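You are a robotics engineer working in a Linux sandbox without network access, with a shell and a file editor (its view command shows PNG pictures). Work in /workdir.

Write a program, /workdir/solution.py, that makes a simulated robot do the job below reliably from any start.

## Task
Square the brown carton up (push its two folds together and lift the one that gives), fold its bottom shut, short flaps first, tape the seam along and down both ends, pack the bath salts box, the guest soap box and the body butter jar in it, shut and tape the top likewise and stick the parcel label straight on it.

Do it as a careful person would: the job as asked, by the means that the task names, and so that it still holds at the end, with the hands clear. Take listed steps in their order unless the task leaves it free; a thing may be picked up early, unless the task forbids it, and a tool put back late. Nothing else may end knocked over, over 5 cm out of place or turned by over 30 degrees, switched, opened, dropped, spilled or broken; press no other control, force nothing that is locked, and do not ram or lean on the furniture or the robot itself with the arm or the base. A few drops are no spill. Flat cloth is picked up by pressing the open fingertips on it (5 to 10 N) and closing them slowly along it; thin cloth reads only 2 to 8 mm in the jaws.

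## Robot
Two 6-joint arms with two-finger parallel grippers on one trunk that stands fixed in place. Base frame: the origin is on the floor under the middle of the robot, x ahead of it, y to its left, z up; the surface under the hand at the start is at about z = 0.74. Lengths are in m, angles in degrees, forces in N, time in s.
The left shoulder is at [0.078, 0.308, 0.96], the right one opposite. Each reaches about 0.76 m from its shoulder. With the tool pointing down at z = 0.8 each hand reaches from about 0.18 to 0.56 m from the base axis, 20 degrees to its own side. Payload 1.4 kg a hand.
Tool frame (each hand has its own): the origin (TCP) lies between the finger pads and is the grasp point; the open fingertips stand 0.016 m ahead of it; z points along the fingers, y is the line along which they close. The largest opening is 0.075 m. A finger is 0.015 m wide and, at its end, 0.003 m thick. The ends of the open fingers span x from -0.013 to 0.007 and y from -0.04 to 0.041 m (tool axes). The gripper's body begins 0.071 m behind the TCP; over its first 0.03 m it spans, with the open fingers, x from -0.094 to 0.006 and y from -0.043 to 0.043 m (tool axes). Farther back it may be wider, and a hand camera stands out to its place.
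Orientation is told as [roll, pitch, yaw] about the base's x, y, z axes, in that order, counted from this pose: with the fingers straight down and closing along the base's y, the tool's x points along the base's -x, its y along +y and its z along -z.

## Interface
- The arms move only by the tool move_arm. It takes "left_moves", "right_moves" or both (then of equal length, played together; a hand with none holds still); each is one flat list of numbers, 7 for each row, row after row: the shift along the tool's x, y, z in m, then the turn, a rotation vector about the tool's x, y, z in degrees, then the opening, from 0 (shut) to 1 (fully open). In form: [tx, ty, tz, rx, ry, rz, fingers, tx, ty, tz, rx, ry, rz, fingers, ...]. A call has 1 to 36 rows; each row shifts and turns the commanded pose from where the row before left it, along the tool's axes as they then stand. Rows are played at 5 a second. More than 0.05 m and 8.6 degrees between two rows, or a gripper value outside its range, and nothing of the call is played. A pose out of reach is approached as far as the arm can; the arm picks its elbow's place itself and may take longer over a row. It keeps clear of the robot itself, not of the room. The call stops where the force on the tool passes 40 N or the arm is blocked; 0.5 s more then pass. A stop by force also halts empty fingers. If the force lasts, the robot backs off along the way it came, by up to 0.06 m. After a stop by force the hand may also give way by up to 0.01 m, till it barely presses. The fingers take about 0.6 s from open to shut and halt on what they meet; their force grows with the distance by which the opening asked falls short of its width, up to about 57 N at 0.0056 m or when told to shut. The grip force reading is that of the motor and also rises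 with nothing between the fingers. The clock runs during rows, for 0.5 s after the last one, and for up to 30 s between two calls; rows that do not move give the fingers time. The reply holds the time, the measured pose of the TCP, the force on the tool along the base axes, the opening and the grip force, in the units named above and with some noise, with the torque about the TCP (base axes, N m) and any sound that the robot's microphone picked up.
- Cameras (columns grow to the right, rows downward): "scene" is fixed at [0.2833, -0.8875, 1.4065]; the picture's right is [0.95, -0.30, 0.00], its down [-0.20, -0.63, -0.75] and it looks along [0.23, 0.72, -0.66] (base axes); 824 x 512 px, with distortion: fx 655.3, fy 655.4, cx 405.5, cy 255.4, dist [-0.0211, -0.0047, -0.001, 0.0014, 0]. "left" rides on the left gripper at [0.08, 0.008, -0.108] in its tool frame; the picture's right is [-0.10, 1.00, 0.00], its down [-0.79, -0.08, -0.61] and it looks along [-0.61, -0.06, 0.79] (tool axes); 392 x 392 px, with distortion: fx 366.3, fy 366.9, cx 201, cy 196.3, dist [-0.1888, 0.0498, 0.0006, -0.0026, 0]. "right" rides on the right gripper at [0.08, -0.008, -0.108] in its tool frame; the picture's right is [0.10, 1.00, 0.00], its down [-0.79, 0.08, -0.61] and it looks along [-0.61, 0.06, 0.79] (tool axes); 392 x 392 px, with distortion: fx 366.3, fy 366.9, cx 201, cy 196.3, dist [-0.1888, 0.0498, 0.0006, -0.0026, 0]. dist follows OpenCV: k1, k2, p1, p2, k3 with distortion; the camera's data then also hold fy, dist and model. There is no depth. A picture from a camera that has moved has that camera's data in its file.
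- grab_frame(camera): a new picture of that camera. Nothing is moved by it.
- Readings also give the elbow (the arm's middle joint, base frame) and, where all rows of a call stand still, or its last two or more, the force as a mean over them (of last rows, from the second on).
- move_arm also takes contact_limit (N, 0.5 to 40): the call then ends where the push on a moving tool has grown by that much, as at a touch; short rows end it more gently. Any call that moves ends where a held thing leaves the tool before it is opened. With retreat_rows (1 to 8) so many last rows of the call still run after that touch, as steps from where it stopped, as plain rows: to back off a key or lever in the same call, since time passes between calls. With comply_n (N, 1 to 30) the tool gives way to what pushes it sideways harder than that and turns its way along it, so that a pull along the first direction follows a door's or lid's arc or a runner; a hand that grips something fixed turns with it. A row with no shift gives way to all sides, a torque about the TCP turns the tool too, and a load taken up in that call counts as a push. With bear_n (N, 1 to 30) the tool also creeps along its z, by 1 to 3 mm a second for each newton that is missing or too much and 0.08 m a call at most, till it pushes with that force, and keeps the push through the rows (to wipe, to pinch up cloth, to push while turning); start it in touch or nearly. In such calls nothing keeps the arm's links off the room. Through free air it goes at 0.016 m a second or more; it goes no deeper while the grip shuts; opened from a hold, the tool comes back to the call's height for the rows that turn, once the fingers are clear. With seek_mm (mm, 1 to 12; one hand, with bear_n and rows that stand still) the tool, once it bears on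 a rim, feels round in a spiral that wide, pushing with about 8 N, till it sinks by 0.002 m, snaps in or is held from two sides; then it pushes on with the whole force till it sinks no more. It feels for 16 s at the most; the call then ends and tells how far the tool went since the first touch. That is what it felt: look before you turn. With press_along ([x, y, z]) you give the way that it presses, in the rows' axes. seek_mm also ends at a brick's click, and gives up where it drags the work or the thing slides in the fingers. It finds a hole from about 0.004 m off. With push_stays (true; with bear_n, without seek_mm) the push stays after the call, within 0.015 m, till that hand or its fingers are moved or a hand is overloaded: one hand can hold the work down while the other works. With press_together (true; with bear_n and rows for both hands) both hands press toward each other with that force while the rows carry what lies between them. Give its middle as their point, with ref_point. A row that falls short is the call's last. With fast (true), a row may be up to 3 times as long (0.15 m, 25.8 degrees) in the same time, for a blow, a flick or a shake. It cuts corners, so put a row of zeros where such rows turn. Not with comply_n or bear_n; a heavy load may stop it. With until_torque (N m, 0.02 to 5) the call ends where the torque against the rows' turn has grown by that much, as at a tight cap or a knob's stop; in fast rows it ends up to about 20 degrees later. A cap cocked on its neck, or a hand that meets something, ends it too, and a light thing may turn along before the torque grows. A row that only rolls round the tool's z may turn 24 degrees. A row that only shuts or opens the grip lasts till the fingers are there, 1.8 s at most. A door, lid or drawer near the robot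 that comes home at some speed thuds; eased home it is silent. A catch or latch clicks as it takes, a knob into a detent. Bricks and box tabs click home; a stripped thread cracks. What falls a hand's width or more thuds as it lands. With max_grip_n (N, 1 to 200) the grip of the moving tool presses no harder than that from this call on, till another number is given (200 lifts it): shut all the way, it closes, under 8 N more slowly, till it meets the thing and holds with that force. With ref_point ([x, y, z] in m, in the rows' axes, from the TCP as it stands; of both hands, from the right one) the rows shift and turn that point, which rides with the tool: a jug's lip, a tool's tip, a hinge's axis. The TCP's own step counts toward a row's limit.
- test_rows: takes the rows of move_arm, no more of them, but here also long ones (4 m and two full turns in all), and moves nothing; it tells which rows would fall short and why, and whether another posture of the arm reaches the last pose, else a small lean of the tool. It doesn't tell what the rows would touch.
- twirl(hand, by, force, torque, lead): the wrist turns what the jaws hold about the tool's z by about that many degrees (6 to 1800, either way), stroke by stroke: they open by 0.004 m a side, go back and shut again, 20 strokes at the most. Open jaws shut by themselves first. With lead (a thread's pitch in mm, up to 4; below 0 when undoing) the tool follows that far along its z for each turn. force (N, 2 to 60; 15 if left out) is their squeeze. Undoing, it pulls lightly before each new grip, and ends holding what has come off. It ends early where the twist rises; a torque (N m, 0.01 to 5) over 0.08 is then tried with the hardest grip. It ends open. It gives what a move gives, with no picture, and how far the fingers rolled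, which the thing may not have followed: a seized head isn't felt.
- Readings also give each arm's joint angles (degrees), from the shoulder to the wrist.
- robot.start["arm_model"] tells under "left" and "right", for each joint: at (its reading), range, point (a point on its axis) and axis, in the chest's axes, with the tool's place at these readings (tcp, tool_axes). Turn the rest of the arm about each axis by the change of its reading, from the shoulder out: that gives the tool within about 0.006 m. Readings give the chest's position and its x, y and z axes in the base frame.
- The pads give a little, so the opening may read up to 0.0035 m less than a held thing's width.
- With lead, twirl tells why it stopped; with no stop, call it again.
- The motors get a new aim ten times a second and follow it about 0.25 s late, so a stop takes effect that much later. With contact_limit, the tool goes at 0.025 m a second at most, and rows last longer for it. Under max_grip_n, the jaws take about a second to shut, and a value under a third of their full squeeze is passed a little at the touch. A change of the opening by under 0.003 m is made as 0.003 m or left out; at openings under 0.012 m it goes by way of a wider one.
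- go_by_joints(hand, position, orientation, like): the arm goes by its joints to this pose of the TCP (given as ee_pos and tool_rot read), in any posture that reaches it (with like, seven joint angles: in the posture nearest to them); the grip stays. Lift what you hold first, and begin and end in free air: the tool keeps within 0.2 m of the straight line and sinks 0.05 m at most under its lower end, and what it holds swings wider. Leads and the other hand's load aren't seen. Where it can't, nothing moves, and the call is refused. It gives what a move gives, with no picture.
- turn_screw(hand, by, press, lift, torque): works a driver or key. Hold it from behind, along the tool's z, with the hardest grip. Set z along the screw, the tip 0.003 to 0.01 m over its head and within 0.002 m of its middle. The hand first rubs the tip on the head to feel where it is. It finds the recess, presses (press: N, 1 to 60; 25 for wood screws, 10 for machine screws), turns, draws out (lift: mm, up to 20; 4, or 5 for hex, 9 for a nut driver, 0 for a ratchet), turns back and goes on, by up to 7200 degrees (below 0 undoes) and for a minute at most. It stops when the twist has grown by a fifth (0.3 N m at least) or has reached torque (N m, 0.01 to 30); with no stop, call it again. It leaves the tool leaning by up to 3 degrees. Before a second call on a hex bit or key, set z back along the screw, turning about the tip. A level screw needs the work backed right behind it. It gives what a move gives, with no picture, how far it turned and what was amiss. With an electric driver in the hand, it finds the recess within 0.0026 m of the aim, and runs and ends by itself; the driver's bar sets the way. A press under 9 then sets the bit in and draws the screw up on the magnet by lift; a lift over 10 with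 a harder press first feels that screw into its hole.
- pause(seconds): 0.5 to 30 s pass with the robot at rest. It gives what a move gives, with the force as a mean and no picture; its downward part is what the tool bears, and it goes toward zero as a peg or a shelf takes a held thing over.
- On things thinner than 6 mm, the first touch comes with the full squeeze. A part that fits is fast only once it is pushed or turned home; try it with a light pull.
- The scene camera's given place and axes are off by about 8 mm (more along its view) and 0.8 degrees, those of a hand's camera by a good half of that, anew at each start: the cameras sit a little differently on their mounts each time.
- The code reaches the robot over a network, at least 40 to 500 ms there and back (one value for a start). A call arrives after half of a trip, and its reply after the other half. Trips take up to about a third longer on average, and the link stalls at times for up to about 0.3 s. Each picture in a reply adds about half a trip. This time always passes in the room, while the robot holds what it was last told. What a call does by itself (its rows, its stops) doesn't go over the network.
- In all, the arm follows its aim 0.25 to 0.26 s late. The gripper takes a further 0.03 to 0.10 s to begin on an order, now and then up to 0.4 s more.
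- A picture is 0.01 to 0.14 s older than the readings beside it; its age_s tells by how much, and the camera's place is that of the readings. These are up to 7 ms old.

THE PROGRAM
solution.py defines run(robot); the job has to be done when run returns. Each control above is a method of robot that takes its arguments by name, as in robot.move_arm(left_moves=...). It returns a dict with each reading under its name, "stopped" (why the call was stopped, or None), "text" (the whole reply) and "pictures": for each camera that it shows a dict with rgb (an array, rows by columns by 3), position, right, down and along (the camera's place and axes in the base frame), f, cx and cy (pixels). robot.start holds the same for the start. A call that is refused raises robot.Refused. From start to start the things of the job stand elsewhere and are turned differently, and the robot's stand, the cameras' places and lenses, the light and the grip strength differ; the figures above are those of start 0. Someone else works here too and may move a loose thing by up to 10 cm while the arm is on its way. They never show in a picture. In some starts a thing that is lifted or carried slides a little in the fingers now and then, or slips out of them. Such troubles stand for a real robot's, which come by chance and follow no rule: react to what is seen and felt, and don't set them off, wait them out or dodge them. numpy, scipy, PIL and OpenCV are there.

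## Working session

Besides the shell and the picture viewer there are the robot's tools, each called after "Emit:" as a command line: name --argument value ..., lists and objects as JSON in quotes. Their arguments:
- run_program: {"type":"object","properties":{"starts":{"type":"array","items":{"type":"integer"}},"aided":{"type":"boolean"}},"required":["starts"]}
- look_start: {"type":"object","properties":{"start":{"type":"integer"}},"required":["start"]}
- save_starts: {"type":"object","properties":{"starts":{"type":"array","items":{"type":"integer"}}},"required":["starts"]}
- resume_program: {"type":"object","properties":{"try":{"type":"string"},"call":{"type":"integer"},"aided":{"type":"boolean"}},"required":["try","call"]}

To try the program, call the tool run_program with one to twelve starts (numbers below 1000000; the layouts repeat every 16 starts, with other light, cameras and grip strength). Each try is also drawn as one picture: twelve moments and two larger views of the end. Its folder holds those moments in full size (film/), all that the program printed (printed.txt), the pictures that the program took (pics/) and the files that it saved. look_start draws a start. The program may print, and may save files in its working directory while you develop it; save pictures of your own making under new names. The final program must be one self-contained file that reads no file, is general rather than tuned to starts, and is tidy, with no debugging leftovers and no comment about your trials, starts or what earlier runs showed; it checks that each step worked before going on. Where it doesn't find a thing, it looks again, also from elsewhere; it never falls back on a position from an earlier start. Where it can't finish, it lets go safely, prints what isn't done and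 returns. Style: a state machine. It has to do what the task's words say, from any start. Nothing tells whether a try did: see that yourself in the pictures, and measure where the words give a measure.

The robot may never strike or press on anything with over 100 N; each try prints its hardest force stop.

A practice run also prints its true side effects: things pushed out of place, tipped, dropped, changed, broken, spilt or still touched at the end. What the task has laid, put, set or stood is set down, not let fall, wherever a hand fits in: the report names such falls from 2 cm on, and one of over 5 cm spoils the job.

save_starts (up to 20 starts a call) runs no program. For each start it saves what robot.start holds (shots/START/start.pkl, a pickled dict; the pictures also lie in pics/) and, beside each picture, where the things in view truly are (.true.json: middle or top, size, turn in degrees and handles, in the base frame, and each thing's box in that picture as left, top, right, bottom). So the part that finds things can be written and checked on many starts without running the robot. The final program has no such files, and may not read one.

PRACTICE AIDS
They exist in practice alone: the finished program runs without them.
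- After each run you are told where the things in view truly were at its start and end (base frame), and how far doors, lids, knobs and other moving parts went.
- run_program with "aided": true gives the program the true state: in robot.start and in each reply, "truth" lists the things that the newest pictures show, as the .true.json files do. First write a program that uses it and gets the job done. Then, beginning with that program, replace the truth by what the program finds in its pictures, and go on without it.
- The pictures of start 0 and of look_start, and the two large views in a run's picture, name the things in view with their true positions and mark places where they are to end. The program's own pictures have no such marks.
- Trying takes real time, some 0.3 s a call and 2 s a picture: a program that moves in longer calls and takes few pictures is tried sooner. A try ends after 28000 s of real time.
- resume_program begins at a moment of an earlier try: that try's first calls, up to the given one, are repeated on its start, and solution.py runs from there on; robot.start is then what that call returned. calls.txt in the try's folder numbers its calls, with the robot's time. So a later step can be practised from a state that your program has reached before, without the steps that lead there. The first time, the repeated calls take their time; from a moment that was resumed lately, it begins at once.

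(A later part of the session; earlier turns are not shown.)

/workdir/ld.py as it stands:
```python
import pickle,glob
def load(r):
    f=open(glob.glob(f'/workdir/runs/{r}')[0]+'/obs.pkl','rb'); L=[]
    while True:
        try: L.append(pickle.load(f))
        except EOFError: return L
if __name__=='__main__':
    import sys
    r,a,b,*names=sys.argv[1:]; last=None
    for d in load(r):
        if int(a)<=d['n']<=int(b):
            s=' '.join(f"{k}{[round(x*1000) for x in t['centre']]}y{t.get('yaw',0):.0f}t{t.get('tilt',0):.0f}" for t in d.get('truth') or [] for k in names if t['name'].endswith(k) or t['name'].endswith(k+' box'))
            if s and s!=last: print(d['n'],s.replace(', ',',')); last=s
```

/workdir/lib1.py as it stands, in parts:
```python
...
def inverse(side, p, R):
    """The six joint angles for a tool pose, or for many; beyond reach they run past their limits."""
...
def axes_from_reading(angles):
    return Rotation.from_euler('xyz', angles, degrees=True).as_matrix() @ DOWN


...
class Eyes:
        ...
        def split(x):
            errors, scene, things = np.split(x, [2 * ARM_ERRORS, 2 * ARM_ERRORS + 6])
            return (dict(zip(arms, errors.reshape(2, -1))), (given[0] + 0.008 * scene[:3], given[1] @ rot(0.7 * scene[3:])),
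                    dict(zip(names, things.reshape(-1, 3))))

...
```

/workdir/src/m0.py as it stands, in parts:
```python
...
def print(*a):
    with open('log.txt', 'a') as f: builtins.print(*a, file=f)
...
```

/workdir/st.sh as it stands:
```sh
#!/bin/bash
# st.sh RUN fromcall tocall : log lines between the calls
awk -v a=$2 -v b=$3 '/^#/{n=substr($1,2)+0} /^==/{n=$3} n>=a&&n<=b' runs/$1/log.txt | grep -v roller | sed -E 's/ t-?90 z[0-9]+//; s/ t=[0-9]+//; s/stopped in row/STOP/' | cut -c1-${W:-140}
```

```bash
cd /workdir && W=150 ./st.sh 111_start14 970 1020 | sed -E 's/ up\([^)]*\)\([^)]*\)//' | head -50; python3 ld.py 111_start14 970 1058 gun
```

```text
#970 R(380,-560,1036)e(-1,3,-4)f(-4,1,-1)w75 
SEE gun (1,-4,2) [0.87 1.  ] miss(-7,4,-1) tilt0
#974 L(366,376,1010)e(2,-5,2)f(5,2,3)w75 
#975 R(490,-574,876)e(-3,-1,0)f(-6,5,-1)w53 
#976 R(506,-616,802)e(-8,15,1)f(0,1,2)w53 
#978 R(511,-617,799)e(-3,14,-2)f(-4,6,1)w53 
CONFIRM gun (-1,1,-1) [0.87 1.  ] miss(-8,6,-1) tilt0
#982 R(511,-618,751)e(-3,14,0)f(0,0,3)w53 
#983 R(516,-620,753)e(1,11,2)f(-5,5,4)w22 
gunwidth 0.0221
#984 R(530,-624,823)e(14,8,11)f(-1,-1,-3)w0 STOP 4 (right hand): the held thing left the tool; the commanded pose is 
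PRINT tape: STOP 4 (right hand): the held thing left the tool; the commanded pose is now the measured one
== recover 985
#986 R(529,-623,822)e(0,0,-1)f(0,-1,-1)w0 
#987 R(514,-627,998)e(3,-3,3)f(-7,8,-3)w0 
== judge 987
#988 R(452,-276,1073)e(2,-2,-1)f(6,-3,3)w75 
#989 L(479,18,1136)e(0,1,-3)f(2,0,1)w75 
CARTON 203 0.72 miss(0,1,0,0)(0,0,0,0)
#994 R(385,-516,998)e(0,1,-1)f(0,-1,2)w75 
#997 R(344,-413,882)e(-1,4,-1)f(3,-3,0)w75 
#998 R(377,-434,909)e(-2,3,-2)f(4,-2,1)w75 
TAPED 0.54 1.0 0.17
== tape 1000
#1001 R(467,-592,981)e(0,2,-2)f(-6,3,-1)w75 
SEE gun (-46,-20,15) [0.94 1.  ] miss(-7,5,-1) tilt0
#1005 L(368,378,1009)e(4,-4,0)f(5,2,3)w75 
#1006 R(506,-589,854)e(-1,-3,1)f(-8,7,0)w53 
#1007 R(517,-629,803)e(-3,1,2)f(0,0,3)w53 
#1009 R(519,-629,800)e(-1,1,-1)f(1,-1,2)w53 
CONFIRM gun (0,0,0) [0.88 0.95] miss(-7,5,-1) tilt0
#1013 R(519,-628,751)e(-1,3,0)f(-1,-1,3)w53 
#1014 R(520,-629,751)e(0,2,0)f(-2,2,3)w22 
gunwidth 0.0218
#1015 R(525,-631,809)e(4,-1,-3)f(1,-1,-7)w22 
#1016 R(503,-582,976)e(1,3,13)f(0,0,0)w0 STOP 26 (right hand): the held thing left the tool; the commanded pose is no
PRINT tape: STOP 26 (right hand): the held thing left the tool; the commanded pose is now the measured one
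== recover 1017
#1018 R(503,-582,976)e(0,0,0)f(0,0,2)w0 
#1019 R(468,-597,1052)e(2,-3,-4)f(1,0,-4)w0 
== judge 1019
#1020 R(367,-383,1021)e(0,0,-2)f(-1,-2,-2)w75 
970 gun[556,-623,769]y1t0
982 gun[556,-621,769]y0t0
983 gun[554,-595,772]y17t6
984 gun[556,-612,769]y16t0
1014 gun[556,-608,769]y16t1
1015 gun[559,-610,823]y16t1
1016 gun[435,-658,789]y72t90
```

```bash
cd /workdir && W=170 ./st.sh 111_start9 104 131 | head -40;  W=170 ./st.sh 111_start7 106 150 | head -48
```

```text
== stand 107
grasp ('right', 0.02, 24, -1, '(15,12,15,22,30,40,48,58,65,72,80,85,85)') 24
#108 L(368,377,1009)e(4,-4,0)f(7,1,3)w75 lie(409,-313,-81,88)(0,0,0,0) t-0 z828 
#109 R(254,-398,917)e(-4,1,0)f(0,1,3)w37 lie(409,-313,-81,88)(0,0,0,0) t-0 z828 
#110 R(275,-382,923)e(-2,2,0)f(1,0,2)w37 lie(409,-313,-81,88)(0,0,0,0) t-0 z828 
#112 R(278,-386,922)e(0,-2,-1)f(1,4,2)w37 lie(409,-313,-81,88)(0,0,0,0) t-0 z828 
CONFIRM lie(407,-315,-80,88)(1,2,-2,4) 83 60 0.76 miss(-3,-2,1,0)
#116 R(312,-352,910)e(-6,4,-1)f(0,-4,-3)w37 lie(409,-313,-81,88)(0,0,0,0) t-0 z828 
#117 R(318,-357,920)e(0,-1,8)f(0,-3,2)w5 lie(410,-312,-79,88)(0,0,-6,0) t0 z828 
#118 R(331,-345,940)e(-3,1,-3)f(2,-6,-4)w3 lie(414,-310,-81,90)(0,1,-8,0) t3 z840 
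#119 R(344,-336,967)e(-2,0,-3)f(0,0,-4)w3 up(430,-305,-81,83)(-8,0,0,0) t6 z863 
#120 R(354,-327,992)e(0,-1,-2)f(1,-1,-5)w3 up(426,-298,-83,83)(-8,0,0,0) t13 z876 
#121 R(359,-318,1016)e(-1,-1,-3)f(0,-2,-5)w3 up(414,-291,-84,85)(-8,0,0,0) t21 z890 
#122 R(364,-309,1039)e(1,-1,1)f(-4,2,-3)w3 legs(400,-284,-85,86)(-8,0,0,0) t30 z906 
#123 R(364,-299,1048)e(1,0,-1)f(-4,2,-5)w3 legs(382,-276,-86,87)(0,0,0,0) t38 z910 
#124 R(361,-292,1050)e(1,1,-1)f(-4,3,-4)w3 legs(353,-270,-87,86)(0,1,0,0) t49 z910 
#125 R(360,-287,1041)e(4,-1,1)f(-3,1,-3)w3 legs(340,-266,-88,87)(0,1,0,0) t54 z902 
#126 R(360,-288,1041)e(-141,-1,66)f(0,0,1)w12 legs(341,-265,-87,86)(0,1,0,0) t56 z900 right hand out of reach, approached as far as the arm can: row 1 (row 1: the arm can
PRINT stand: a pose was out of reach
== recover 128
#129 R(360,-288,1041)e(0,0,0)f(0,0,0)w27 legs(337,-265,-87,85)(0,1,0,0) t54 z900 
#130 R(345,-308,1141)e(1,-4,-3)f(-1,2,-4)w27 up(277,-274,-87,76)(1,0,0,0) t32 z885 
== judge 130
#131 R(353,-308,1097)e(-1,0,-3)f(3,2,3)w75 up(277,-274,-87,76)(1,0,0,0) t32 z885 
#106 L(313,-9,1094)e(2,-1,-2)f(-6,1,-2)w75 lie(414,-198,-89,86)(0,0,0,0) t-0 z828 
CARTON lie(413,-200,-88,87)(0,4,-1,-2) 394 0.79 miss(-1,-3,0,1)
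== stand 110
grasp ('left', 0, -48, -1, '(22,8,15,22,30,40,48,58,65,72,80,80,78)') 31
#111 R(360,-383,1008)e(-4,-2,0)f(-4,1,-2)w74 lie(414,-198,-89,86)(0,0,0,0) t-0 z828 
#112 L(362,-74,1324)e(1,0,-7)f(2,0,-3)w41 lie(414,-198,-89,86)(0,0,0,0) t-0 z828 
#113 L(327,-193,1066)e(1,-5,7)f(1,0,2)w41 lie(414,-198,-89,86)(0,0,0,0) t-0 z828 
#114 L(284,-182,930)e(3,-4,7)f(0,0,4)w41 lie(414,-198,-89,87)(1,0,4,0) t-1 z830 
#116 L(281,-180,926)e(-1,-2,4)f(0,1,4)w41 lie(414,-198,-89,88)(2,0,5,0) t-2 z830 
CONFIRM lie(413,-190,-88,88)(-5,0,-1,7) 57 22 0.54 miss(-1,7,1,1)
#120 L(311,-214,915)e(-2,-1,6)f(-3,3,3)w41 lie(437,-198,-96,69)(1,0,7,0) t-0 z824 
#121 L(310,-212,907)e(-3,1,-2)f(-1,4,2)w0 lie(438,-197,-96,69)(1,0,2,0) t0 z824 
#122 L(329,-208,933)e(-3,2,-11)f(0,1,4)w0 lie(438,-197,-96,69)(1,0,2,0) t0 z824 
#123 L(341,-204,961)e(-2,3,-8)f(0,0,-5)w0 lie(438,-197,-96,69)(1,0,2,0) t0 z824 
#124 L(348,-201,989)e(-2,2,-5)f(-1,0,-4)w0 lie(438,-197,-96,69)(1,0,2,0) t0 z824 
#125 L(352,-197,1012)e(0,2,-6)f(-1,0,-4)w0 lie(438,-197,-96,69)(1,0,2,0) t0 z824 
#126 L(352,-194,1034)e(-1,0,-4)f(0,0,-3)w0 lie(438,-197,-96,69)(1,0,2,0) t0 z824 
#127 L(349,-189,1042)e(-1,1,-6)f(1,-1,-4)w0 lie(438,-197,-96,69)(1,0,2,0) t0 z824 
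#128 L(342,-183,1051)e(0,1,0)f(-4,7,-3)w0 lie(438,-197,-96,69)(1,0,2,0) t0 z824 
#129 L(331,-176,1035)e(-2,4,-4)f(-4,7,-3)w0 lie(438,-197,-96,69)(1,0,2,0) t0 z824 
PRINT stand: the flap is not between the fingers
== recover 130
#131 L(330,-174,1032)e(-2,2,-3)f(2,-4,3)w0 lie(438,-197,-96,69)(1,0,2,0) t0 z824 
#132 L(320,-148,1131)e(2,-3,4)f(-4,6,-6)w0 lie(438,-197,-96,69)(1,0,2,0) t0 z824 
== judge 132
#133 R(326,-251,1087)e(0,-3,-4)f(2,-2,2)w74 lie(438,-197,-96,69)(1,0,2,0) t0 z824 
#134 L(337,-44,1107)e(2,2,-2)f(-8,2,-5)w75 lie(438,-197,-96,69)(1,0,2,0) t0 z824 
DOUBT lie(433,-240,-96,83)(-2,7,1,-2) 199 0.59
CARTON lie(438,-198,-96,70)(-1,3,0,-1) 406 0.82 miss(0,-1,-1,0)
== square 138
#139 R(362,-379,1009)e(-2,3,1)f(-4,1,-2)w74 lie(438,-197,-96,69)(1,0,2,0) t0 z824 
#140 L(427,-65,793)e(-5,0,3)f(0,0,3)w0 lie(438,-197,-96,69)(1,0,2,0) t0 z824 
#141 R(393,-401,940)e(-9,2,0)f(0,0,2)w0 lie(438,-197,-96,69)(1,0,2,0) t0 z824 
#143 L(431,-65,788)e(-1,0,-2)f(-4,4,2)w0 R(402,-404,939)e(0,-1,-1)f(-4,-1,0)w0 lie(438,-197,-96,69)(1,0,2,0) t0 z824 
CONFIRM lie(438,-197,-96,69)(-1,4,2,2) 145 134 0.76 miss(0,0,-1,0)
#148 L(430,-63,751)e(-2,2,-1)f(0,1,3)w0 R(403,-404,908)e(1,-1,2)f(0,1,3)w0 lie(438,-197,-96,69)(1,0,2,0) t0 z824 
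#150 L(431,-64,750)e(-1,1,-2)f(-6,3,4)w0 R(401,-403,904)e(0,0,-2)f(6,0,1)w0 lie(438,-197,-96,69)(1,0,2,0) t0 z824 
```

```bash
cd /workdir && python3 - <<'E'
from ld import load
L=load('111_start9')
for d in L:
    if d['n'] in (124,125,126,127): print(d['n'],d['call'],d.get('right_joint angles'),[l for l in d['text'].split('\n') if 'reach' in l], {k:(v if k!='right_moves' else len(v)//7) for k,v in d['kw'].items()})
L=load('111_start12')
for d in L:
    if 'out of reach' in d['text']: print(d['n'],d['call'],d.get('right_joint angles'),d.get('left_joint angles'),[l for l in d['text'].split('\n') if 'reach' in l])
L=load('111_start13')
for d in L:
    if 'out of reach' in d['text'] or 'blocked' in d['text']: print(d['n'],d['call'],d.get('right_joint angles'),d.get('left_joint angles'),[l for l in d['text'].split('\n') if 'reach' in l or 'blocked' in l])
E
cat p/b_kinematics.py
```

```text
124 move_arm [-25.1, -10.3, 0.0, 108.7, 60.5, 53.0, 58.0] [] {'right_moves': 2, 'max_grip_n': 200}
125 move_arm [-22.8, -7.8, 0.0, 106.7, 63.7, 56.4, 60.5] [] {'right_moves': 2, 'max_grip_n': 200}
126 move_arm [-22.9, -7.9, 0.0, 106.7, 63.7, 56.5, 60.5] ["right hand out of reach, approached as far as the arm can: row 1 (row 1: the arm can't take that pose from this posture; short by 0.0 m and 3.0 degrees)"] {'right_moves': 30, 'max_grip_n': 200}
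127 go_by_joints [-22.9, -7.9, 0.0, 106.7, 63.7, 56.5, 60.5] [] {'hand': 'right', 'position': [0.3589, -0.292, 1.0538], 'orientation': [33.2, 18.1, -72.6], 'like': [-22.9, -7.9, 0.0, 106.7, 63.7, 56.5, 60.5]}
226 move_arm [-16.5, 43.6, 0.0, 34.5, 86.2, 47.3, 66.6] [-15.6, 8.0, 0.0, 85.7, 73.7, 89.9, 1.7] ['right hand out of reach, approached as far as the arm can: row 11 (row 11: joint 4 at its end (1 is at the shoulder); short by 0.013 m and 2.0 degrees)']
258 move_arm [3.5, 29.8, 0.0, 26.3, 85.4, 95.8, -39.1] [-16.2, 7.6, 0.0, 86.3, 73.3, 89.5, 1.1] ['right hand out of reach, approached as far as the arm can: row 8 (row 8: joint 4 at its end (1 is at the shoulder); short by 0.013 m and 2.0 degrees)']
410 move_arm [-8.6, 59.4, 0.0, 31.0, 47.9, 91.0, -6.6] [60.4, 48.8, 0.0, 52.0, 21.9, 99.5, 17.3] ['left hand out of reach, approached as far as the arm can: row 20 (row 20: the arm would meet the other arm; short by 0.008 m and 1.0 degrees)']
434 move_arm [-10.8, 65.5, 0.0, 28.7, 42.9, 91.1, 19.1] [62.6, 59.5, 0.0, 43.5, 23.9, 107.9, 12.4] ['stopped in row 4 (left hand): the arm was blocked (arm near the other arm); the commanded pose is now the measured one']
691 move_arm [36.9, 73.8, 0.0, 19.0, 74.0, 73.4, -54.3] [-13.6, 7.5, 0.0, 86.1, 72.1, 90.2, -0.9] ["right hand out of reach, approached as far as the arm can: row 4 (row 4: the arm can't take that pose from this posture; short by 0.017 m and 0.0 degrees)"]
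693 move_arm [24.9, 15.7, 0.0, 77.9, 77.2, 127.0, -106.0] [-13.6, 7.5, 0.0, 86.1, 72.1, 90.2, -0.9] ['stopped in row 11 (right hand): the arm was blocked; the commanded pose is now the measured one']
# ---------------------------------------------------------------- the arms' shape and reach

LEFT, RIGHT = 1, -1
UPPER_ARM, FOREARM, FOREARM_BEND, WRIST = 0.264, 0.2522, 13.76, 0.074
TCP_FROM_WRIST = np.array([0.044, 0.0, 0.1663])
JOINT_LOW = np.array([-90.0, -25, 30, -88, 2, -118])
JOINT_HIGH = np.array([100.0, 118, 155, 88, 178, 118])
JOINT_WEIGHTS = np.array([2, 2, 1.5, 1, 1, 0.6])
JOINT_STIFFNESS = np.array([300, 350, 250, 15, 14.5, 15])
TIP = np.array([0.0, 0.0, 0.016])
PLATFORM, MAST = Box([0, 0, 0.8], 0, [0.175, 0.44, 0.09]), Box([-0.09, 0, 1.3], 0, [0.14, 0.13, 0.5])
FINGER = np.array([(0.006, 0.0205, -0.045), (0.006, 0.0068, -0.0127), (0.005, 0.0025, 0.016), (0.004, 0, 0.016),
                   (-0.009, 0, 0.014), (-0.042, 0, -0.035)])
FOREARM_BALLS = 6
ARM_ERRORS = 27


def arm_base(side):
    return np.array([0.06, 0.3 * side, 0.96])


def inverse(side, p, R):
    """The six joint angles for a tool pose, or for many; beyond reach they run past their limits."""
    w, x, z = (p - R @ TCP_FROM_WRIST - arm_base(side)).T, R[..., 0].T, R[..., 2].T
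    azimuth = np.arctan2(w[1], w[0])
    c, s = np.cos(azimuth), np.sin(azimuth)
    pitch, swing = np.arctan2(c * z[0] + s * z[1], z[2]) % math.tau, np.arcsin(np.clip(c * z[1] - s * z[0], -1, 1))
    r, h = np.hypot(w[0], w[1]) - 0.02 - WRIST * np.sin(pitch), w[2] - WRIST * np.cos(pitch)
    stretch = (r * r + h * h - UPPER_ARM ** 2 - FOREARM ** 2) / (2 * UPPER_ARM * FOREARM)
    bend = np.arccos(np.clip(stretch, -1, 0.995))
    shoulder = np.arctan2(r, h) - np.arctan2(FOREARM * np.sin(bend), UPPER_ARM + FOREARM * np.cos(bend))
    out, lateral = c * x[0] + s * x[1], c * x[1] - s * x[0]
    roll = np.arctan2(np.cos(swing) * lateral - np.sin(swing) * (out * np.sin(pitch) + x[2] * np.cos(pitch)),
                      out * np.cos(pitch) - x[2] * np.sin(pitch))
    joints = [-side * azimuth, shoulder, bend - 3.5 * np.maximum(stretch - 0.995, 0), pitch - bend - shoulder,
              side * swing, -side * roll]
    return np.degrees(joints).T + [0, 0, FOREARM_BEND, -FOREARM_BEND, 90, 0]


def forward(side, joints):
    """Tool places, tool axes, and elbow, wrist pitch, wrist yaw and wrist motor places for rows of joint angles."""
    q = np.radians(np.atleast_2d(joints)).T[..., None]
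    azimuth, pitch, swing, roll = -side * q[0], q[1] + q[2] + q[3], side * (q[4] - math.pi / 2), -side * q[5]
    out = np.hstack([np.cos(azimuth), np.sin(azimuth), 0 * azimuth])
    lateral = np.hstack([-np.sin(azimuth), np.cos(azimuth), 0 * azimuth])

    def link(a):
        return out * np.sin(a) + UP * np.cos(a)

    elbow = arm_base(side) + 0.02 * out + UPPER_ARM * link(q[1])
    wrist = elbow + FOREARM * link(q[1] + q[2] - math.radians(FOREARM_BEND))
    along, behind = link(pitch), link(pitch + math.pi / 2)
    z = np.cos(swing) * along + np.sin(swing) * lateral
    y0 = np.cos(swing) * lateral - np.sin(swing) * along
    R = np.stack([np.cos(roll) * behind + np.sin(roll) * y0, np.cos(roll) * y0 - np.sin(roll) * behind, z], -1)
    yaw_axis = wrist + WRIST * along
    return yaw_axis + R @ TCP_FROM_WRIST, R, (elbow, wrist, yaw_axis, yaw_axis - 0.058 * behind)


def bending(side, joints):
    """How the joints may stand off their readings: one row of angles for each unknown of the calibration."""
    p, R, (_, wrist, yaw_axis, motor) = forward(side, joints)
    hand = p[0] + R[0] @ [-0.035, 0, -0.11]
    out = heading(-side * joints[0])
    levers = [0, (wrist[0] - arm_base(side)) @ out / 0.3, 0, (hand - wrist[0]) @ out / 0.12,
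              side * unit(yaw_axis[0] - motor[0]) @ cross(hand - yaw_axis[0], UP) / 0.08, 0]
    angles = np.radians(joints - (JOINT_LOW + JOINT_HIGH) / 2)
    return np.vstack([2 * np.eye(6), 0.6 * np.diag(np.sin(angles)), 0.6 * np.diag(np.cos(angles)),
                      0.6 * np.diag(levers)[[1, 3, 4]]])


def calibrated(side, joints, errors):
    """The tool's true pose at these joint readings; the last six errors shift and turn the tool itself."""
    p, R, _ = forward(side, joints + errors[:-6] @ bending(side, joints))
    return p[0] + R[0] @ (0.005 * errors[-6:-3]), R[0] @ rot(0.4 * errors[-3:])


def give(side, joints, force, at):
    """By how much the soft joints give way to a force on this point of the hand."""
    places, axes, _ = forward(side, joints + np.degrees(1e-3 * np.eye(7, 6, -1)))
    work = (places + axes @ at) @ force
    return np.degrees(1e3 * (work[1:] - work[0]) / JOINT_STIFFNESS)


def slack(joints):
    return np.minimum(joints - JOINT_LOW, JOINT_HIGH - joints)


def hand_balls(opening, tips=True):
    """Rows of (x, y, z, radius) in tool axes that outline the hand."""
    gap = 0.0375 * opening
    slices = ((0.016, 0.003, -0.008), (-0.005, 0.010, -0.027), (-0.03, 0.019, -0.05), (-0.055, 0.028, -0.07))
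    balls = [(x, s * (gap + thick), z, 0) for z, thick, back in slices[0 if tips else 2:]
             for s in (-1, 1) for x in (0.006, back)]
    balls += [(-0.094, s * (gap + 0.012), -0.056, 0) for s in (-1, 1)]
    balls += [(x, y, z, 0) for x in (0.006, -0.044, -0.094) for y in (-0.045, 0, 0.045) for z in (-0.06, -0.09)]
    balls += [(-0.044, 0, -0.12, 0.032), (-0.044, 0, -0.16, 0.032)]
    balls += [(0.025, 0, -0.12, 0.005), (0.055, 0, -0.12, 0.005), (0.093, 0, -0.124, 0.02)]
    return np.array(balls)


def arm_parts(side, p, R, opening):
    """The arm as convex pieces: (points, radius) each."""
    elbow, wrist, yaw_axis, motor = (place[0] for place in forward(side, inverse(side, p, R))[2])
    finger = np.vstack([FINGER, (0.006, 0, -0.07), (0.006, 0.03, -0.07), (-0.07, 0, -0.07), (-0.07, 0.03, -0.07)])
    finger = finger + [0, 0.0375 * opening, 0]
    slab = np.array([(x, y, z) for x in (-0.094, 0.006) for y in (-0.05, 0.05) for z in (-0.062, -0.09)])
    hand = [(finger, 0.003), (finger * [1, -1, 1], 0.003), (slab, 0.002), ([(-0.044, 0, -0.11), (-0.044, 0, -0.17)], 0.04),
            ([(0, 0, -0.12), (0.093, 0, -0.124)], 0.022)]
    limbs = [([wrist, yaw_axis, motor], 0.05), ([elbow, wrist], 0.05), ([arm_base(side), elbow], 0.055)]
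    return [(p + np.array(points) @ R.T, radius) for points, radius in hand] + [(np.array(a), r) for a, r in limbs]


def arm_balls(side, joints, hand):
    """Centres and radii of balls along the forearm, the wrist and the hand, for rows of joint angles."""
    p, R, (elbow, wrist, yaw_axis, motor) = forward(side, joints)
    shares = np.linspace(0, 1, FOREARM_BALLS)[:, None]
    limbs = [elbow[:, None] + shares * (wrist - elbow)[:, None], np.stack([(wrist + yaw_axis) / 2, yaw_axis, motor], 1)]
    centres = np.concatenate(limbs + [p[:, None] + hand[:, :3] @ R.transpose(0, 2, 1)], 1)
    return centres, np.concatenate([[0.035] * FOREARM_BALLS, [0.04, 0.04, 0.035], hand[:, 3]])


def arm_gap(ours, other):
    """Each of our balls' distance from the other arm's, less the room that the robot keeps between its arms."""
    (centres, radii), theirs = ours, other[0][0]
    squared = (centres ** 2).sum(-1)[..., None] + (theirs ** 2).sum(-1) - 2 * centres @ theirs.T
    forearm = (np.arange(len(radii)) < FOREARM_BALLS)[:, None] | (np.arange(len(theirs)) < FOREARM_BALLS)
    return (np.sqrt(np.maximum(squared, 0)) - other[1] - np.where(forearm, 0.045, 0.015)).min(-1) - radii


def clearance(side, joints, hand, boxes, other=None):
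    """Each ball's distance from the table, the robot, the boxes and the other arm's balls."""
    centres, radii = arm_balls(side, joints, hand)
    d = np.min([centres[..., 2] - TABLE] + [box.distance(centres) for box in (PLATFORM, MAST, *boxes)], 0) - radii
    upper, beyond = centres[:, :1] - arm_base(side), centres[:, FOREARM_BALLS:] - arm_base(side)
    beside = beyond - upper * np.clip((beyond * upper).sum(-1, keepdims=True) / UPPER_ARM ** 2, -0.3, 1)
    d[:, FOREARM_BALLS:] = np.minimum(d[:, FOREARM_BALLS:], np.linalg.norm(beside, axis=-1) - radii[FOREARM_BALLS:] - 0.04)
    return d if other is None else np.minimum(d, arm_gap((centres, radii), other))


def shadow(side, joints, eye, points):
    """For rows of joint angles: the share of the points that the arm hides from the eye."""
    centres, _ = arm_balls(side, joints, np.array([(-0.044, 0, -0.14, 0), (-0.044, 0, -0.07, 0), (0, 0, -0.03, 0)]))
    rays = (points - eye) / np.linalg.norm(points - eye, axis=1, keepdims=True)
    along = np.clip((centres - eye) @ rays.T, 0, np.linalg.norm(points - eye, axis=1))
    return (((centres - eye) ** 2).sum(-1)[..., None] - along ** 2 < 0.06 ** 2).any(1).mean(1)


def plan_route(side, start, goal, hand, boxes, other):
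    """Joint way points from start to goal that keep clear, and by how much they fail to."""
    shares = np.linspace(0, 1, 9)[1:, None]
    ends = clearance(side, np.array([start, goal]), hand, boxes, other)
    end_places = arm_balls(side, np.array([start, goal]), hand)[0]

    def judge(vias):
        knots = np.concatenate([np.tile(start, (len(vias), 1, 1)), vias, np.tile(goal, (len(vias), 1, 1))], 1)
        legs = np.diff(knots, axis=1)
        joints = (knots[:, :-1, None] + shares * legs[:, :, None]).reshape(-1, 6)
        places = arm_balls(side, joints, hand)[0]
        need = np.minimum(0.035, (ends[:, None] + 0.3 * np.linalg.norm(places - end_places[:, None], axis=-1)).min(0))
        room = clearance(side, joints, hand, boxes, other)
        lack = np.maximum(need - room, 0).max(1).reshape(len(vias), -1)
        hit = np.maximum(np.minimum(need - 0.01, 0.008) - room, 0).max(1).reshape(len(vias), -1)
        length = np.linalg.norm(legs * JOINT_WEIGHTS, axis=-1).sum(1)
        return length + 2000 * lack.sum(1) + 20000 * hit.sum(1), hit.max(1), lack.max(1)

    best = (start + np.array([[1 / 3], [2 / 3]]) * (goal - start))[None]
    scores = judge(best)
    if scores[2][0] > 0.003:
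        random = np.random.default_rng(0)
        for spread in (35, 30, 20, 14, 9, 6, 4):
            noise = random.normal(size=(40, 2, 6)) + random.normal(size=(40, 1, 6))
            tries = best[random.integers(len(best), size=40)] + noise * spread * [0.4, 0.5, 0.6, 0.7, 0.6, 0.6]
            tries = np.concatenate([best, np.clip(tries, JOINT_LOW + 6, JOINT_HIGH - 6)])
            scores = judge(tries)
            order = np.argsort(scores[0])[:4]
            best, scores = tries[order], [s[order] for s in scores]
    return [*best[0], goal], scores[1][0]
```

```bash
cd /workdir && python3 -W ignore - <<'E'
from ld import load
import numpy as np
from lib1 import *
L=load('111_start9')
for d in L:
    if d['n'] in (123,124,125,126):
        r=np.array(d['kw']['right_moves']).reshape(-1,7)
        print(d['n'],r[:3].round(4).tolist(), d['right_ee_pos'], d['right_tool_rot'], d['right_torque'])
        c=d['cmd']['right'][0]; print('  cmd',c[0],inverse(-1,*c).round(1), 'read',inverse(-1,np.array(d['right_ee_pos']),axes_from_reading(d['right_tool_rot'])).round(1))
print(L[126]['text'])
E
grep -l "from this posture" runs/*/obs.pkl | head -30 | tr '\n' ' '
```

```text
123 [[0.0044, 0.0058, -0.0004, 3.2223, -0.2419, 1.9827, 0.0], [0.0046, 0.0056, -0.0007, 3.23, -0.2355, 1.9844, 0.0]] [0.3595, -0.3038, 1.0589] [49.2, 13.0, -66.0] [-0.05, -0.09, 0.05]
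  cmd [ 0.3589 -0.3043  1.0589] [-28.9 -13.9 116.5  50.3  46.5  55.4] read [-28.8 -14.3 117.1  49.1  46.2  54.7]
124 [[0.0039, 0.0014, 0.0003, 4.3458, -0.1141, 2.5777, 0.0], [0.0041, 0.0012, 0.0002, 4.3585, -0.1079, 2.5765, 0.0]] [0.3583, -0.2963, 1.0627] [38.9, 16.6, -70.1] [-0.03, -0.11, 0.05]
  cmd [ 0.3581 -0.2967  1.0625] [-25.3 -10.  108.6  61.   52.9  58.8] read [-25.1 -10.3 108.7  60.5  53.   58. ]
125 [[0.0017, -0.0039, 0.0047, 3.2049, -0.1005, 2.0839, 0.0], [0.0016, -0.0038, 0.0049, 3.2111, -0.0989, 2.0829, 0.0]] [0.3587, -0.2912, 1.054] [33.3, 18.2, -72.5] [-0.09, -0.32, 0.11]
  cmd [ 0.3555 -0.2902  1.0518] [-22.7  -7.4 106.4  65.5  57.   62.1] read [-22.8  -7.8 106.7  63.7  56.3  60.5]
126 [[0.0, 0.0, 0.0, 0.0, 0.0, 0.0, 0.15], [-0.0017, 0.0033, 0.0037, 0.8502, 0.0628, 0.3976, 0.35], [-0.0017, 0.0034, 0.0037, 0.8511, 0.062, 0.3978, 0.35]] [0.3589, -0.292, 1.0538] [33.2, 18.1, -72.6] [0.02, 0.03, 0.01]
  cmd [ 0.5003 -0.2861  0.9853] [-12.6  38.6  59.4  80.8  64.4  72.5] read [-22.9  -7.8 106.6  63.7  56.5  60.4]
time: 265.9
left_ee_pos: [0.3633, 0.3833, 1.0263]
left_tool_rot: [1.6, -10.9, 12.5]
left_wrist_force: [0.3, 0.2, -0.3]
left_torque: [-0.04, -0.05, 0.02]
left_gripper_width: 0.075
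left_grip_force: 0.1
left_joint angles: [-14.5, 9.8, 0.0, 82.5, 76.8, 91.2, -1.9]
left_elbow: [0.123, 0.316, 1.2199]
right_ee_pos: [0.3589, -0.292, 1.0538]
right_tool_rot: [33.2, 18.1, -72.6]
right_wrist_force: [0.3, 0.1, 1.4]
right_torque: [0.02, 0.03, 0.01]
right_gripper_width: 0.0117
right_grip_force: 0.1
right_joint angles: [-22.9, -7.9, 0.0, 106.7, 63.7, 56.5, 60.5]
right_elbow: [0.0449, -0.2938, 1.2221]
right hand out of reach, approached as far as the arm can: row 1 (row 1: the arm can't take that pose from this posture; short by 0.0 m and 3.0 degrees)
right joints allow a turn about the tool's z of: [50.0, -190.0]
chest position: [-0.0, 0.0001, 0.9602]
chest axes: [[1.0, 0.0, 0.0], [0.0, 1.0, 0.0], [0.0, 0.0, 1.0]]
runs/111_start13/obs.pkl runs/111_start9/obs.pkl 
```

```bash
cd /workdir && W=150 ./st.sh 111_start12 107 228 | grep -v -E "^#[0-9]+ [LR]\([0-9,-]*\)e\([0-9,-]*\)f\([0-9,-]*\)w7[45]" | sed -E 's/ t-?[0-9]+ z[0-9]+//' | head -90
```

```text
#107 L(393,-189,758)e(-2,12,-12)f(-5,7,1)w0 R(427,-395,906)e(1,-8,13)f(-1,0,11)w0 lie(431,-307,-81,109)(0,0,0,0) 
#108 L(324,-2,959)e(8,-4,1)f(3,-2,2)w0 lie(431,-308,-81,106)(0,0,0,0) 
#109 R(418,-330,861)e(1,-9,15)f(-1,-7,8)w0 lie(433,-314,-81,135)(0,0,0,0) 
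#111 R(435,-449,963)e(1,0,-4)f(1,1,-3)w0 lie(433,-315,-81,86)(0,0,0,0) 
== judge 111
CARTON lie(433,-313,-81,85)(3,0,-1,1) 325 0.8 miss(0,3,0,0)
== stand 117
grasp ('right', 0.02, 24, -1, '(10,12,15,22,30,40,48,58,65,72,80,85,85)') 19
#119 R(268,-401,929)e(-3,-1,2)f(1,1,3)w33 lie(433,-315,-81,85)(0,0,0,0) 
#120 R(300,-386,919)e(-1,2,-1)f(-1,-4,-2)w33 lie(433,-315,-81,85)(0,0,0,0) 
#122 R(302,-389,921)e(1,-1,1)f(1,3,1)w33 lie(433,-315,-81,85)(0,0,0,0) 
CONFIRM lie(431,-314,-82,86)(5,1,-2,2) 164 155 0.79 miss(-2,1,0,0)
#126 R(338,-357,912)e(-4,4,0)f(-1,-1,2)w33 lie(437,-315,-79,85)(0,0,0,0) 
#127 R(342,-361,915)e(0,1,3)f(1,1,-1)w5 lie(439,-315,-78,83)(0,0,-4,0) 
#128 R(357,-353,941)e(-1,-1,-2)f(1,0,-4)w3 lie(434,-314,-79,84)(0,0,-4,0) 
#129 R(365,-342,964)e(-2,0,-6)f(-1,1,-4)w3 up(444,-314,-81,64)(-2,0,0,0) 
#130 R(371,-333,990)e(-1,-1,-4)f(0,0,-4)w3 up(435,-307,-82,72)(-2,0,0,0) 
#131 R(374,-321,1015)e(0,0,-3)f(-1,0,-5)w3 up(423,-299,-82,76)(-2,0,0,0) 
#132 R(373,-312,1038)e(0,0,0)f(-3,2,-4)w3 legs(401,-292,-83,79)(0,-1,0,0) 
#133 R(368,-303,1047)e(-2,0,-1)f(-4,2,-4)w3 legs(376,-285,-84,80)(0,-1,0,0) 
#134 R(360,-294,1050)e(-2,1,-1)f(-3,2,-5)w3 legs(345,-277,-85,81)(0,-1,0,0) 
#135 R(349,-286,1039)e(-3,1,-1)f(-6,3,-5)w3 legs(316,-269,-86,82)(0,-1,0,0) 
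#136 R(478,-284,985)e(-13,3,12)f(-5,2,20)w27 legs(386,-265,-87,80)(0,1,0,0) 
#137 R(474,-283,1044)e(-4,1,-6)f(-1,1,-2)w42 legs(377,-265,-87,80)(0,1,0,0) 
== judge 137
CARTON legs(379,-266,-87,79)(2,2,3,-2) 529 0.74 miss(1,0,0,-1)(1,1,2,-2)
== shift 142
lead right [1, 30, -1] 12
#144 R(384,-383,1028)e(-1,3,0)f(2,-1,2)w45 legs(377,-265,-87,80)(0,1,0,0) 
#146 R(385,-386,1028)e(1,-1,-1)f(4,-1,2)w45 legs(377,-265,-87,80)(0,1,0,0) 
CONFIRM legs(381,-266,-87,80)(1,2,2,-1) 322 314 0.76 miss(3,-1,1,0)(1,1,2,-1)
#150 R(381,-387,979)e(-4,0,0)f(4,0,2)w45 legs(377,-265,-87,80)(0,1,0,0) 
#151 R(383,-388,979)e(-2,-1,0)f(0,1,0)w3 legs(378,-267,-87,79)(0,2,0,0) 
#152 R(449,-383,986)e(-1,-1,1)f(-6,0,-4)w3 legs(421,-269,-76,66)(0,0,0,0) 
#153 R(448,-385,982)e(-2,-3,3)f(0,0,3)w3 legs(421,-270,-76,66)(0,1,0,0) 
#155 R(450,-383,978)e(0,-1,-1)f(-6,0,0)w3 legs(423,-267,-77,66)(0,2,0,0) 
#156 R(458,-381,1030)e(8,0,0)f(-6,1,-5)w45 legs(422,-267,-77,66)(0,1,0,0) 
== judge 156
DOUBT legs(416,-282,-78,78)(10,10,-1,-11) 303 0.55
CARTON legs(419,-263,-78,65)(1,3,0,1) 604 0.72 miss(-3,4,0,-1)(1,1,-1,1)
== shift 163
lead right [1, 30, -1] 16
#165 R(442,-384,1029)e(-3,-5,0)f(-5,1,-3)w45 legs(422,-267,-77,66)(0,1,0,0) 
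#167 R(445,-379,1028)e(0,0,-1)f(-2,1,-2)w45 legs(422,-267,-77,66)(0,1,0,0) 
CONFIRM legs(420,-264,-77,64)(2,0,-1,0) 334 308 0.76 miss(-2,3,0,-1)(1,-1,-2,0)
#171 R(440,-381,974)e(-4,1,-5)f(7,1,2)w45 legs(422,-267,-77,66)(0,1,0,0) 
#172 R(443,-381,975)e(-1,1,-4)f(0,0,0)w3 legs(425,-264,-78,65)(0,2,0,0) 
#173 R(450,-377,984)e(0,3,-1)f(-7,0,-3)w3 legs(455,-263,-89,65)(0,0,0,0) 
#174 R(448,-378,979)e(-1,3,0)f(0,0,2)w3 legs(454,-263,-90,65)(0,1,0,0) 
#176 R(450,-379,978)e(0,2,-1)f(-7,0,-3)w3 legs(455,-263,-90,65)(0,1,0,0) 
#177 R(459,-380,1031)e(8,-1,1)f(-6,0,-4)w45 legs(454,-264,-90,65)(0,1,0,0) 
== judge 177
CARTON legs(452,-262,-90,65)(3,1,-1,-2) 533 0.77 miss(-2,2,0,0)(3,0,-2,-2)
== short_flaps 182
#183 R(363,-382,1014)e(-1,-1,5)f(0,0,2)w45 legs(454,-264,-90,65)(0,1,0,0) 
#184 L(446,-135,998)e(-1,1,3)f(-1,1,3)w45 legs(454,-264,-90,65)(0,1,0,0) 
#185 R(445,-386,996)e(-1,-2,2)f(-1,1,2)w45 legs(454,-264,-90,65)(0,1,0,0) 
#187 L(443,-134,985)e(-3,2,-9)f(-7,8,-5)w45 R(445,-384,990)e(-1,0,-4)f(5,-3,2)w45 legs(454,-264,-90,65)(0,1,0,0) 
CONFIRM legs(455,-261,-91,67)(1,1,2,-1) 278 225 0.73 miss(1,3,-1,2)(1,0,1,-1)
#192 L(445,-164,968)e(0,24,-23)f(5,3,6)w46 R(448,-343,986)e(2,-10,-2)f(3,-9,8)w45 legs(456,-262,-90,69)(-2,18,-4,11) 
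lag 34 11
PRINT short_flaps: the short flaps jam
== recover 193
#194 L(447,-159,964)e(2,5,-3)f(10,-7,4)w61 legs(457,-255,-89,73)(-2,15,-2,4) 
#195 L(429,-137,1070)e(-1,4,-6)f(5,-5,4)w60 legs(451,-240,-85,76)(-1,6,-1,2) 
#196 R(449,-335,989)e(1,0,2)f(-7,3,-3)w60 legs(451,-240,-85,76)(-1,5,-1,2) 
#197 R(440,-353,1094)e(4,-3,0)f(0,1,-3)w60 legs(451,-240,-85,76)(-1,5,-1,2) 
== judge 197
DOUBT legs(439,-228,-81,66)(4,1,-8,5) 262 0.49
CARTON legs(452,-240,-86,76)(-1,6,-1,0) 581 0.73 miss(1,0,0,0)(0,1,0,-2)
== shift 203
lead right [1, 30, -1] 19
#205 R(461,-350,1030)e(-1,3,2)f(-2,-1,-1)w45 legs(451,-240,-85,76)(-1,5,-1,2) 
#207 R(463,-354,1027)e(1,-1,-2)f(3,0,2)w45 legs(451,-240,-85,76)(-1,5,-1,2) 
CONFIRM legs(453,-241,-85,76)(-1,7,0,0) 266 265 0.77 miss(2,-1,1,0)(1,2,2,-2)
#211 R(458,-360,975)e(-4,-2,-4)f(7,0,2)w45 legs(451,-240,-85,76)(-1,5,-1,2) 
#212 R(460,-359,976)e(-1,-1,-3)f(-5,0,-1)w3 legs(452,-241,-85,75)(-1,5,-1,1) 
#213 R(452,-378,982)e(1,0,-3)f(7,0,2)w3 legs(451,-261,-89,76)(-1,4,-1,1) 
#214 R(450,-381,976)e(-1,-2,-3)f(6,0,2)w3 legs(449,-263,-89,75)(-1,6,-1,1) 
#216 R(450,-379,978)e(0,-1,-1)f(0,0,-4)w3 legs(449,-263,-89,75)(-1,5,-1,1) 
#217 R(459,-373,1032)e(7,0,3)f(-6,1,-4)w45 legs(449,-264,-89,75)(-1,5,-1,1) 
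== judge 217
CARTON legs(449,-264,-90,74)(-1,6,0,0) 627 0.73 miss(0,-1,0,-1)(1,1,1,-2)
== spread 223
lead right [2, 45, 1] -923
#225 R(472,-248,1191)e(-2,-4,-5)f(5,-1,5)w45 legs(449,-264,-89,75)(-1,5,-1,1) 
#226 R(539,-287,1077)e(-3,2,44)f(-6,4,-5)w45 legs(449,-264,-89,75)(-1,5,-1,1) right hand out of reach, approached as far as the arm can: row 11 (row 1
PRINT spread: a pose was out of reach
== recover 228
```

```bash
cd /workdir && for d in runs/111* runs/109* runs/105*; do awk -v d=${d#runs/} '/^#/{match($0,/(legs|up)\([^)]*\)\([^)]*\)/); c=substr($0,RSTART,RLENGTH)} /^== (shift|short_flaps)/{ if(c~/^legs/||$2=="short_flaps") printf " %s:%s", substr($2,1,3), c} /^lead/{printf " [%s%s%s%s]",substr($2,1,1),$3,$4,$6} /^lag/{printf " %s/%s",$2,$3} BEGIN{printf "%s",d} END{print ""}' $d/log.txt | sed 's/legs//g' | cut -c1-260; done
```

```text
111_start10 shi:(398,-109,-89,83)(1,0,0,0) [r[0,-30,22] sho:(444,-105,-91,83)(1,0,0,0) 10/7 10/8 5/2 14/8 shi:(467,-112,-102,90)(38,87,44,87) shi:(469,-100,-100,90)(38,87,44,87) sho:up(450,-107,-92,90)(1,0,-1,0) 9/6 6/4 5/4 10/7
111_start11 shi:(482,-151,-89,89)(0,-2,-1,0) [r[1,30,17] sho:(459,-159,-89,87)(0,-3,-1,0) 8/7 9/5 5/3 12/5 sho:up(463,-159,-92,90)(1,0,0,0) 9/6 6/4 3/4 12/4
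111_start12 shi:(377,-265,-87,80)(0,1,0,0) [r[1,30,12] shi:(422,-267,-77,66)(0,1,0,0) [r[1,30,16] sho:(454,-264,-90,65)(0,1,0,0) 34/11 shi:(451,-240,-85,76)(-1,5,-1,2) [r[1,30,19] [r[2,45,-923] sho:(449,-264,-89,75)(-1,5,-1,1) 25/9 [r[2,-45,-919] sho:(444,-244
111_start13 shi:(465,-269,-90,83)(0,0,-1,0) [r[1,30,17] sho:(474,-266,-86,80)(0,0,-1,0) 18/12 14/12 8/9 12/6
111_start14 sho:(455,-213,-89,82)(0,0,0,-2) 15/8 12/8 6/5 7/8 sho:up(468,-207,-91,90)(1,0,1,0) 10/8 8/6 8/2 13/6
111_start15 sho:(446,-205,-97,84)(0,0,-1,-1) 14/7 10/7 7/4 3/8 sho:up(456,-207,-90,89)(-1,0,4,0) 25/24 [r[2,45,-649] sho:up(462,-210,-90,89)(-1,0,-1,1) 8/8 7/6 4/3 12/4
111_start4 shi:(376,-111,-88,81)(1,0,0,0) [r[0,-30,20] sho:(438,-107,-90,80)(1,0,0,0) 9/8 10/10 5/4 15/7 sho:up(448,-110,-92,90)(-1,0,0,0) 5/5 4/3 5/4 10/7
111_start6 shi:(389,-171,-87,78)(0,0,0,-1) [l[0,45,15] sho:(437,-163,-90,78)(-1,0,0,-1) 9/9 13/10 6/2 15/6
111_start7 shi:(374,-170,-88,87)(1,-1,1,0) [l[0,45,14] sho:(450,-173,-90,87)(-1,-1,1,0) 10/5 9/5 6/4 17/10 sho:up(449,-176,-91,91)(-1,1,0,0) 6/3 7/2 7/2 16/7
111_start9
109_start1 sho:(458,-207,-97,86)(0,1,1,0) shi:(494,-217,-98,90)(42,86,36,87) sho:up(454,-209,-88,89)(0,1,1,1)
109_start10 shi:(408,-115,-88,82)(1,0,0,0) sho:(445,-102,-90,82)(-1,0,0,0) shi:(498,-106,-90,89)(-1,88,43,86) shi:(487,-84,-99,90)(89,90,88,90) shi:(421,-229,-87,90)(89,90,88,90) sho:up(449,-110,-92,90)(1,1,-1,0)
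109_start11 sho:(449,-163,-91,87)(0,0,1,0)
109_start5 sho:(441,-147,-88,83)(0,0,-1,0) shi:(512,-129,-90,89)(43,87,47,87) sho:up(461,-149,-92,90)(-1,0,1,-1) sho:up(461,-149,-92,90)(-1,45,1,28)
109_start7 shi:(367,-178,-89,83)(0,0,1,0) shi:(420,-180,-76,70)(0,-1,1,0) sho:(441,-181,-89,71)(0,0,1,0) sho:(447,-188,-86,82)(-11,41,-13,40) shi:(460,-194,-84,87)(-10,58,-14,67) sho:up(441,-181,-88,90)(-1,1,5,-1) sho:up(444,-176,-87,90)(-1,-1,5,2) sho:up(446,
109_start8 sho:(481,-145,-96,85)(0,7,-1,0) shi:(520,-156,-95,92)(-1,85,44,89) sho:up(479,-164,-92,90)(0,1,-1,0) sho:up(481,-161,-90,90)(0,64,-1,13)
105_start0 sho:(464,-209,-90,84)(0,0,-1,-2) sho:up(472,-211,-92,90)(0,0,1,0)
105_start10
105_start2 sho:(438,-162,-88,84)(0,0,0,1) sho:up(451,-162,-90,90)(0,0,1,0)
105_start3 shi:(403,-169,-91,81)(0,0,1,0) sho:(439,-177,-84,75)(0,0,1,0) shi:(464,-185,-82,89)(-1,87,44,86) sho:up(449,-179,-91,90)(0,0,1,0)
105_start4 shi:(392,-108,-92,84)(0,0,0,0) sho:(443,-111,-90,82)(2,0,0,0)
105_start6 shi:(390,-169,-87,78)(1,0,0,-1) sho:(434,-169,-84,72)(1,0,0,-1) shi:(425,-168,-88,90)(-1,60,0,55) sho:up(450,-164,-91,90)(-1,0,0,-1)
```

```bash
cd /workdir && awk '/^#/{n=substr($1,2)+0} n>=283&&n<=309' runs/111_start10/log.txt | sed -E 's/ t-?90 z[0-9]+//; s/ age [0-9]+//' | cut -c1-130 | tail -42
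```

```text
#283 R(453,-441,1047)e(1,-2,1)f(4,-4,-3)w22 legs(459,-105,-94,89)(44,86,36,87) 
#285 R(452,-438,1048)e(1,0,2)f(5,-4,-3)w22 legs(459,-105,-94,89)(44,86,36,87) 
#286 L(470,-22,1014)e(0,2,2)f(-2,0,2)w75 legs(459,-105,-94,89)(44,86,36,87) 
#288 L(471,-24,1011)e(1,0,-1)f(-5,2,-2)w75 legs(459,-105,-94,89)(44,86,36,87) 
CONFIRM legs(460,-102,-94,90)(43,86,37,87) 333 281 0.77 miss(2,3,0,0)(0,0,0,0)
#292 L(448,-20,925)e(-5,-19,23)f(2,1,21)w75 legs(484,-108,-97,89)(45,87,46,95) 
fork -0.0019818417348386186
HELD legs(485,-108,-99,91)(90,90,90,90) 98 0.49 miss(1,0,-2,1)(45,3,44,-5) was miss(-25,5,3,0)(0,0,
#296 R(452,-404,973)e(-2,5,0)f(4,-4,-4)w22 legs(484,-108,-97,89)(45,87,46,95) 
#298 R(453,-409,974)e(-1,0,1)f(-1,1,-4)w22 legs(484,-108,-97,89)(45,87,46,95) 
#299 R(455,-393,973)e(8,-19,2)f(4,-10,-4)w22 legs(486,-107,-97,90)(43,87,46,95) 
   roller (134,-2,-59) true(134,-23,-61) lean 45 pitch 1 0.0
#300 R(456,-387,1002)e(7,-16,3)f(0,-5,-9)w22 legs(489,-104,-95,90)(43,87,46,95) 
   roller (131,0,-34) true(135,-25,-38) lean 43 pitch 1 0.0
#301 R(456,-387,1021)e(7,-16,2)f(1,-4,-9)w22 legs(489,-104,-95,90)(43,87,46,95) 
   roller (131,0,-15) true(135,-27,-17) lean 44 pitch 0 0.0
#302 R(457,-384,1039)e(6,-13,3)f(0,-5,-9)w22 legs(489,-104,-95,90)(43,87,46,95) 
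   roller (131,2,-1) true(136,-24,-5) lean 42 pitch 1 0.0
#303 R(458,-384,1042)e(7,-12,2)f(0,-4,-7)w22 legs(489,-104,-95,90)(43,87,46,95) 
   roller (131,2,1) true(136,-24,-2) lean 42 pitch 1 0.0
#304 R(455,-376,1046)e(3,-5,2)f(0,0,-8)w22 legs(489,-104,-95,90)(43,87,46,95) 
   roller (119,-6,12) true(121,-32,10) lean 45 pitch -0 0.0
#305 R(460,-349,1066)e(2,2,6)f(0,-1,-9)w22 legs(489,-104,-95,90)(43,87,46,95) 
   roller (105,3,14) true(107,-22,12) lean 38 pitch 2 2
#306 R(461,-338,1076)e(9,3,19)f(0,-2,-3)w22 legs(489,-104,-95,90)(43,87,46,95) 
   roller (107,3,11) true(108,-23,10) lean 32 pitch 1 7
#307 R(459,-320,1079)e(16,6,30)f(1,0,-2)w22 legs(489,-104,-95,90)(43,95,46,95) 
   roller (98,-3,7) true(97,-29,7) lean 29 pitch 0 10.7
#308 R(454,-287,1069)e(17,9,28)f(1,0,-1)w22 legs(489,-104,-95,90)(43,111,46,95) 
   roller (75,-23,-8) true(71,-47,-7) lean 26 pitch -3 13.3
PRINT tape: the roller has slipped off the edge
== recover 309 t=597
```

```bash
cd /workdir && grep -h -E "^(HELD|fork)" runs/111*/log.txt | awk '/^fork/{f=substr($2,1,6);next} {print f,$3,$4,$5,$7}' | sed -E 's/\([-0-9,]*\)( |$)/ /2' | cut -c1-70 | pr -2 -t -w 130
```

```text
-0.001 98 0.49 miss(1,0,-2,1)(45,3,44,-5) miss(-25,5,3,0)(0,0,	 -0.001 11 0.41 miss(2,1,-1,1)(0,0,0,0) miss(1,0,0,0)(-37,-1
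-0.010 80 0.48 miss(0,0,-1,1)(45,2,44,-22) miss(-30,2,4,0)(-4,0	 0.0011 38 0.27 miss(-18,21,3,3)(0,0,6,0) miss(0,2,0,0)(-44,-3
0.0025 74 0.49 miss(1,2,0,1)(0,0,1,0) miss(1,1,-1,0)(-49,-	 0.0012 56 0.34 miss(-14,-25,-8,-1)(0,0,0,0) miss(3,1,0,-1)(0,0,0
-0.000 159 0.63 miss(0,1,-1,0)(0,0,0,0) miss(-3,0,0,0)(0,0,0	 -0.001 14 0.32 miss(25,10,-1,-4)(0,0,0,0) miss(1,2,0,0)(-44,-2
0.0016 60 0.5 miss(-22,2,0,0)(0,0,1,0) miss(1,1,-1,0)(-45,-	 -0.003 26 0.27 miss(2,3,0,0)(-71,-4,-22,-39) miss(2,2,0,1)(0,0,0
-0.000 105 0.64 miss(0,1,1,-1)(0,0,0,0) miss(-1,3,1,0)(0,0,0	 0.0037 16 0.47 miss(14,-2,-6,2)(0,0,1,0) miss(3,-1,1,0)(-44,-
0.0020 6 0.25 miss(-8,16,7,7)(0,0,0,0) miss(2,-1,0,1)(-44,-	 -0.000 56 0.61 miss(9,-1,-3,0)(0,0,0,0) miss(-1,0,0,0)(0,0,0
0.0018 25 0.47 miss(0,0,0,1)(0,0,0,0) miss(2,-2,0,2)(0,0,0	 0.0024 -1 0.48 miss(-1,-1,5,-1)(0,0,0,0) miss(2,0,1,1)(-44,-4
0.0022 -11 0.32 miss(13,-8,7,0)(0,0,0,0) miss(1,-1,0,0)(-45,-	 -0.002 23 0.6 miss(3,0,1,1)(0,0,0,0) miss(0,2,1,-1)(0,0,0
0.0031 58 0.33 miss(11,-5,5,5)(0,0,11,0) miss(0,2,0,0)(-47,-4	 0.0006 38 0.49 miss(26,22,0,4)(0,0,0,0) miss(2,1,0,0)(-44,-4
0.0018 51 0.28 miss(19,13,9,-2)(0,0,9,0) miss(1,0,0,-1)(-38,-	 -0.000 98 0.66 miss(2,3,0,-1)(0,0,0,0) miss(0,1,0,0)(0,0,0,
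0.0029 37 0.26 miss(4,41,-1,-2)(0,0,0,0) miss(-3,1,-1,0)(0,0,	 -0.000 45 0.5 miss(22,5,1,1)(-72,-5,-48,-7) miss(1,0,0,-1)(-47,-
0.0003 67 0.49 miss(3,-1,-2,0)(-28,-4,3,-6) miss(2,2,0,0)(-46,-2 0.0017 104 0.6 miss(0,-7,1,4)(-61,-11,-29,-9) miss(-3,0,0,0)(0,0
0.0006 59 0.63 miss(1,0,1,-1)(0,0,0,0) miss(1,2,0,-1)(0,0,0	 0.0012 40 0.48 miss(27,2,0,1)(0,0,2,0) miss(2,1,0,0)(-44,-3
-0.001 -1 0.37 miss(4,9,-5,0)(0,0,0,0) miss(1,2,0,0)(-47,-3	 -0.002 89 0.62 miss(1,-3,0,0)(0,0,0,0) miss(1,-2,0,1)(0,0,0
```

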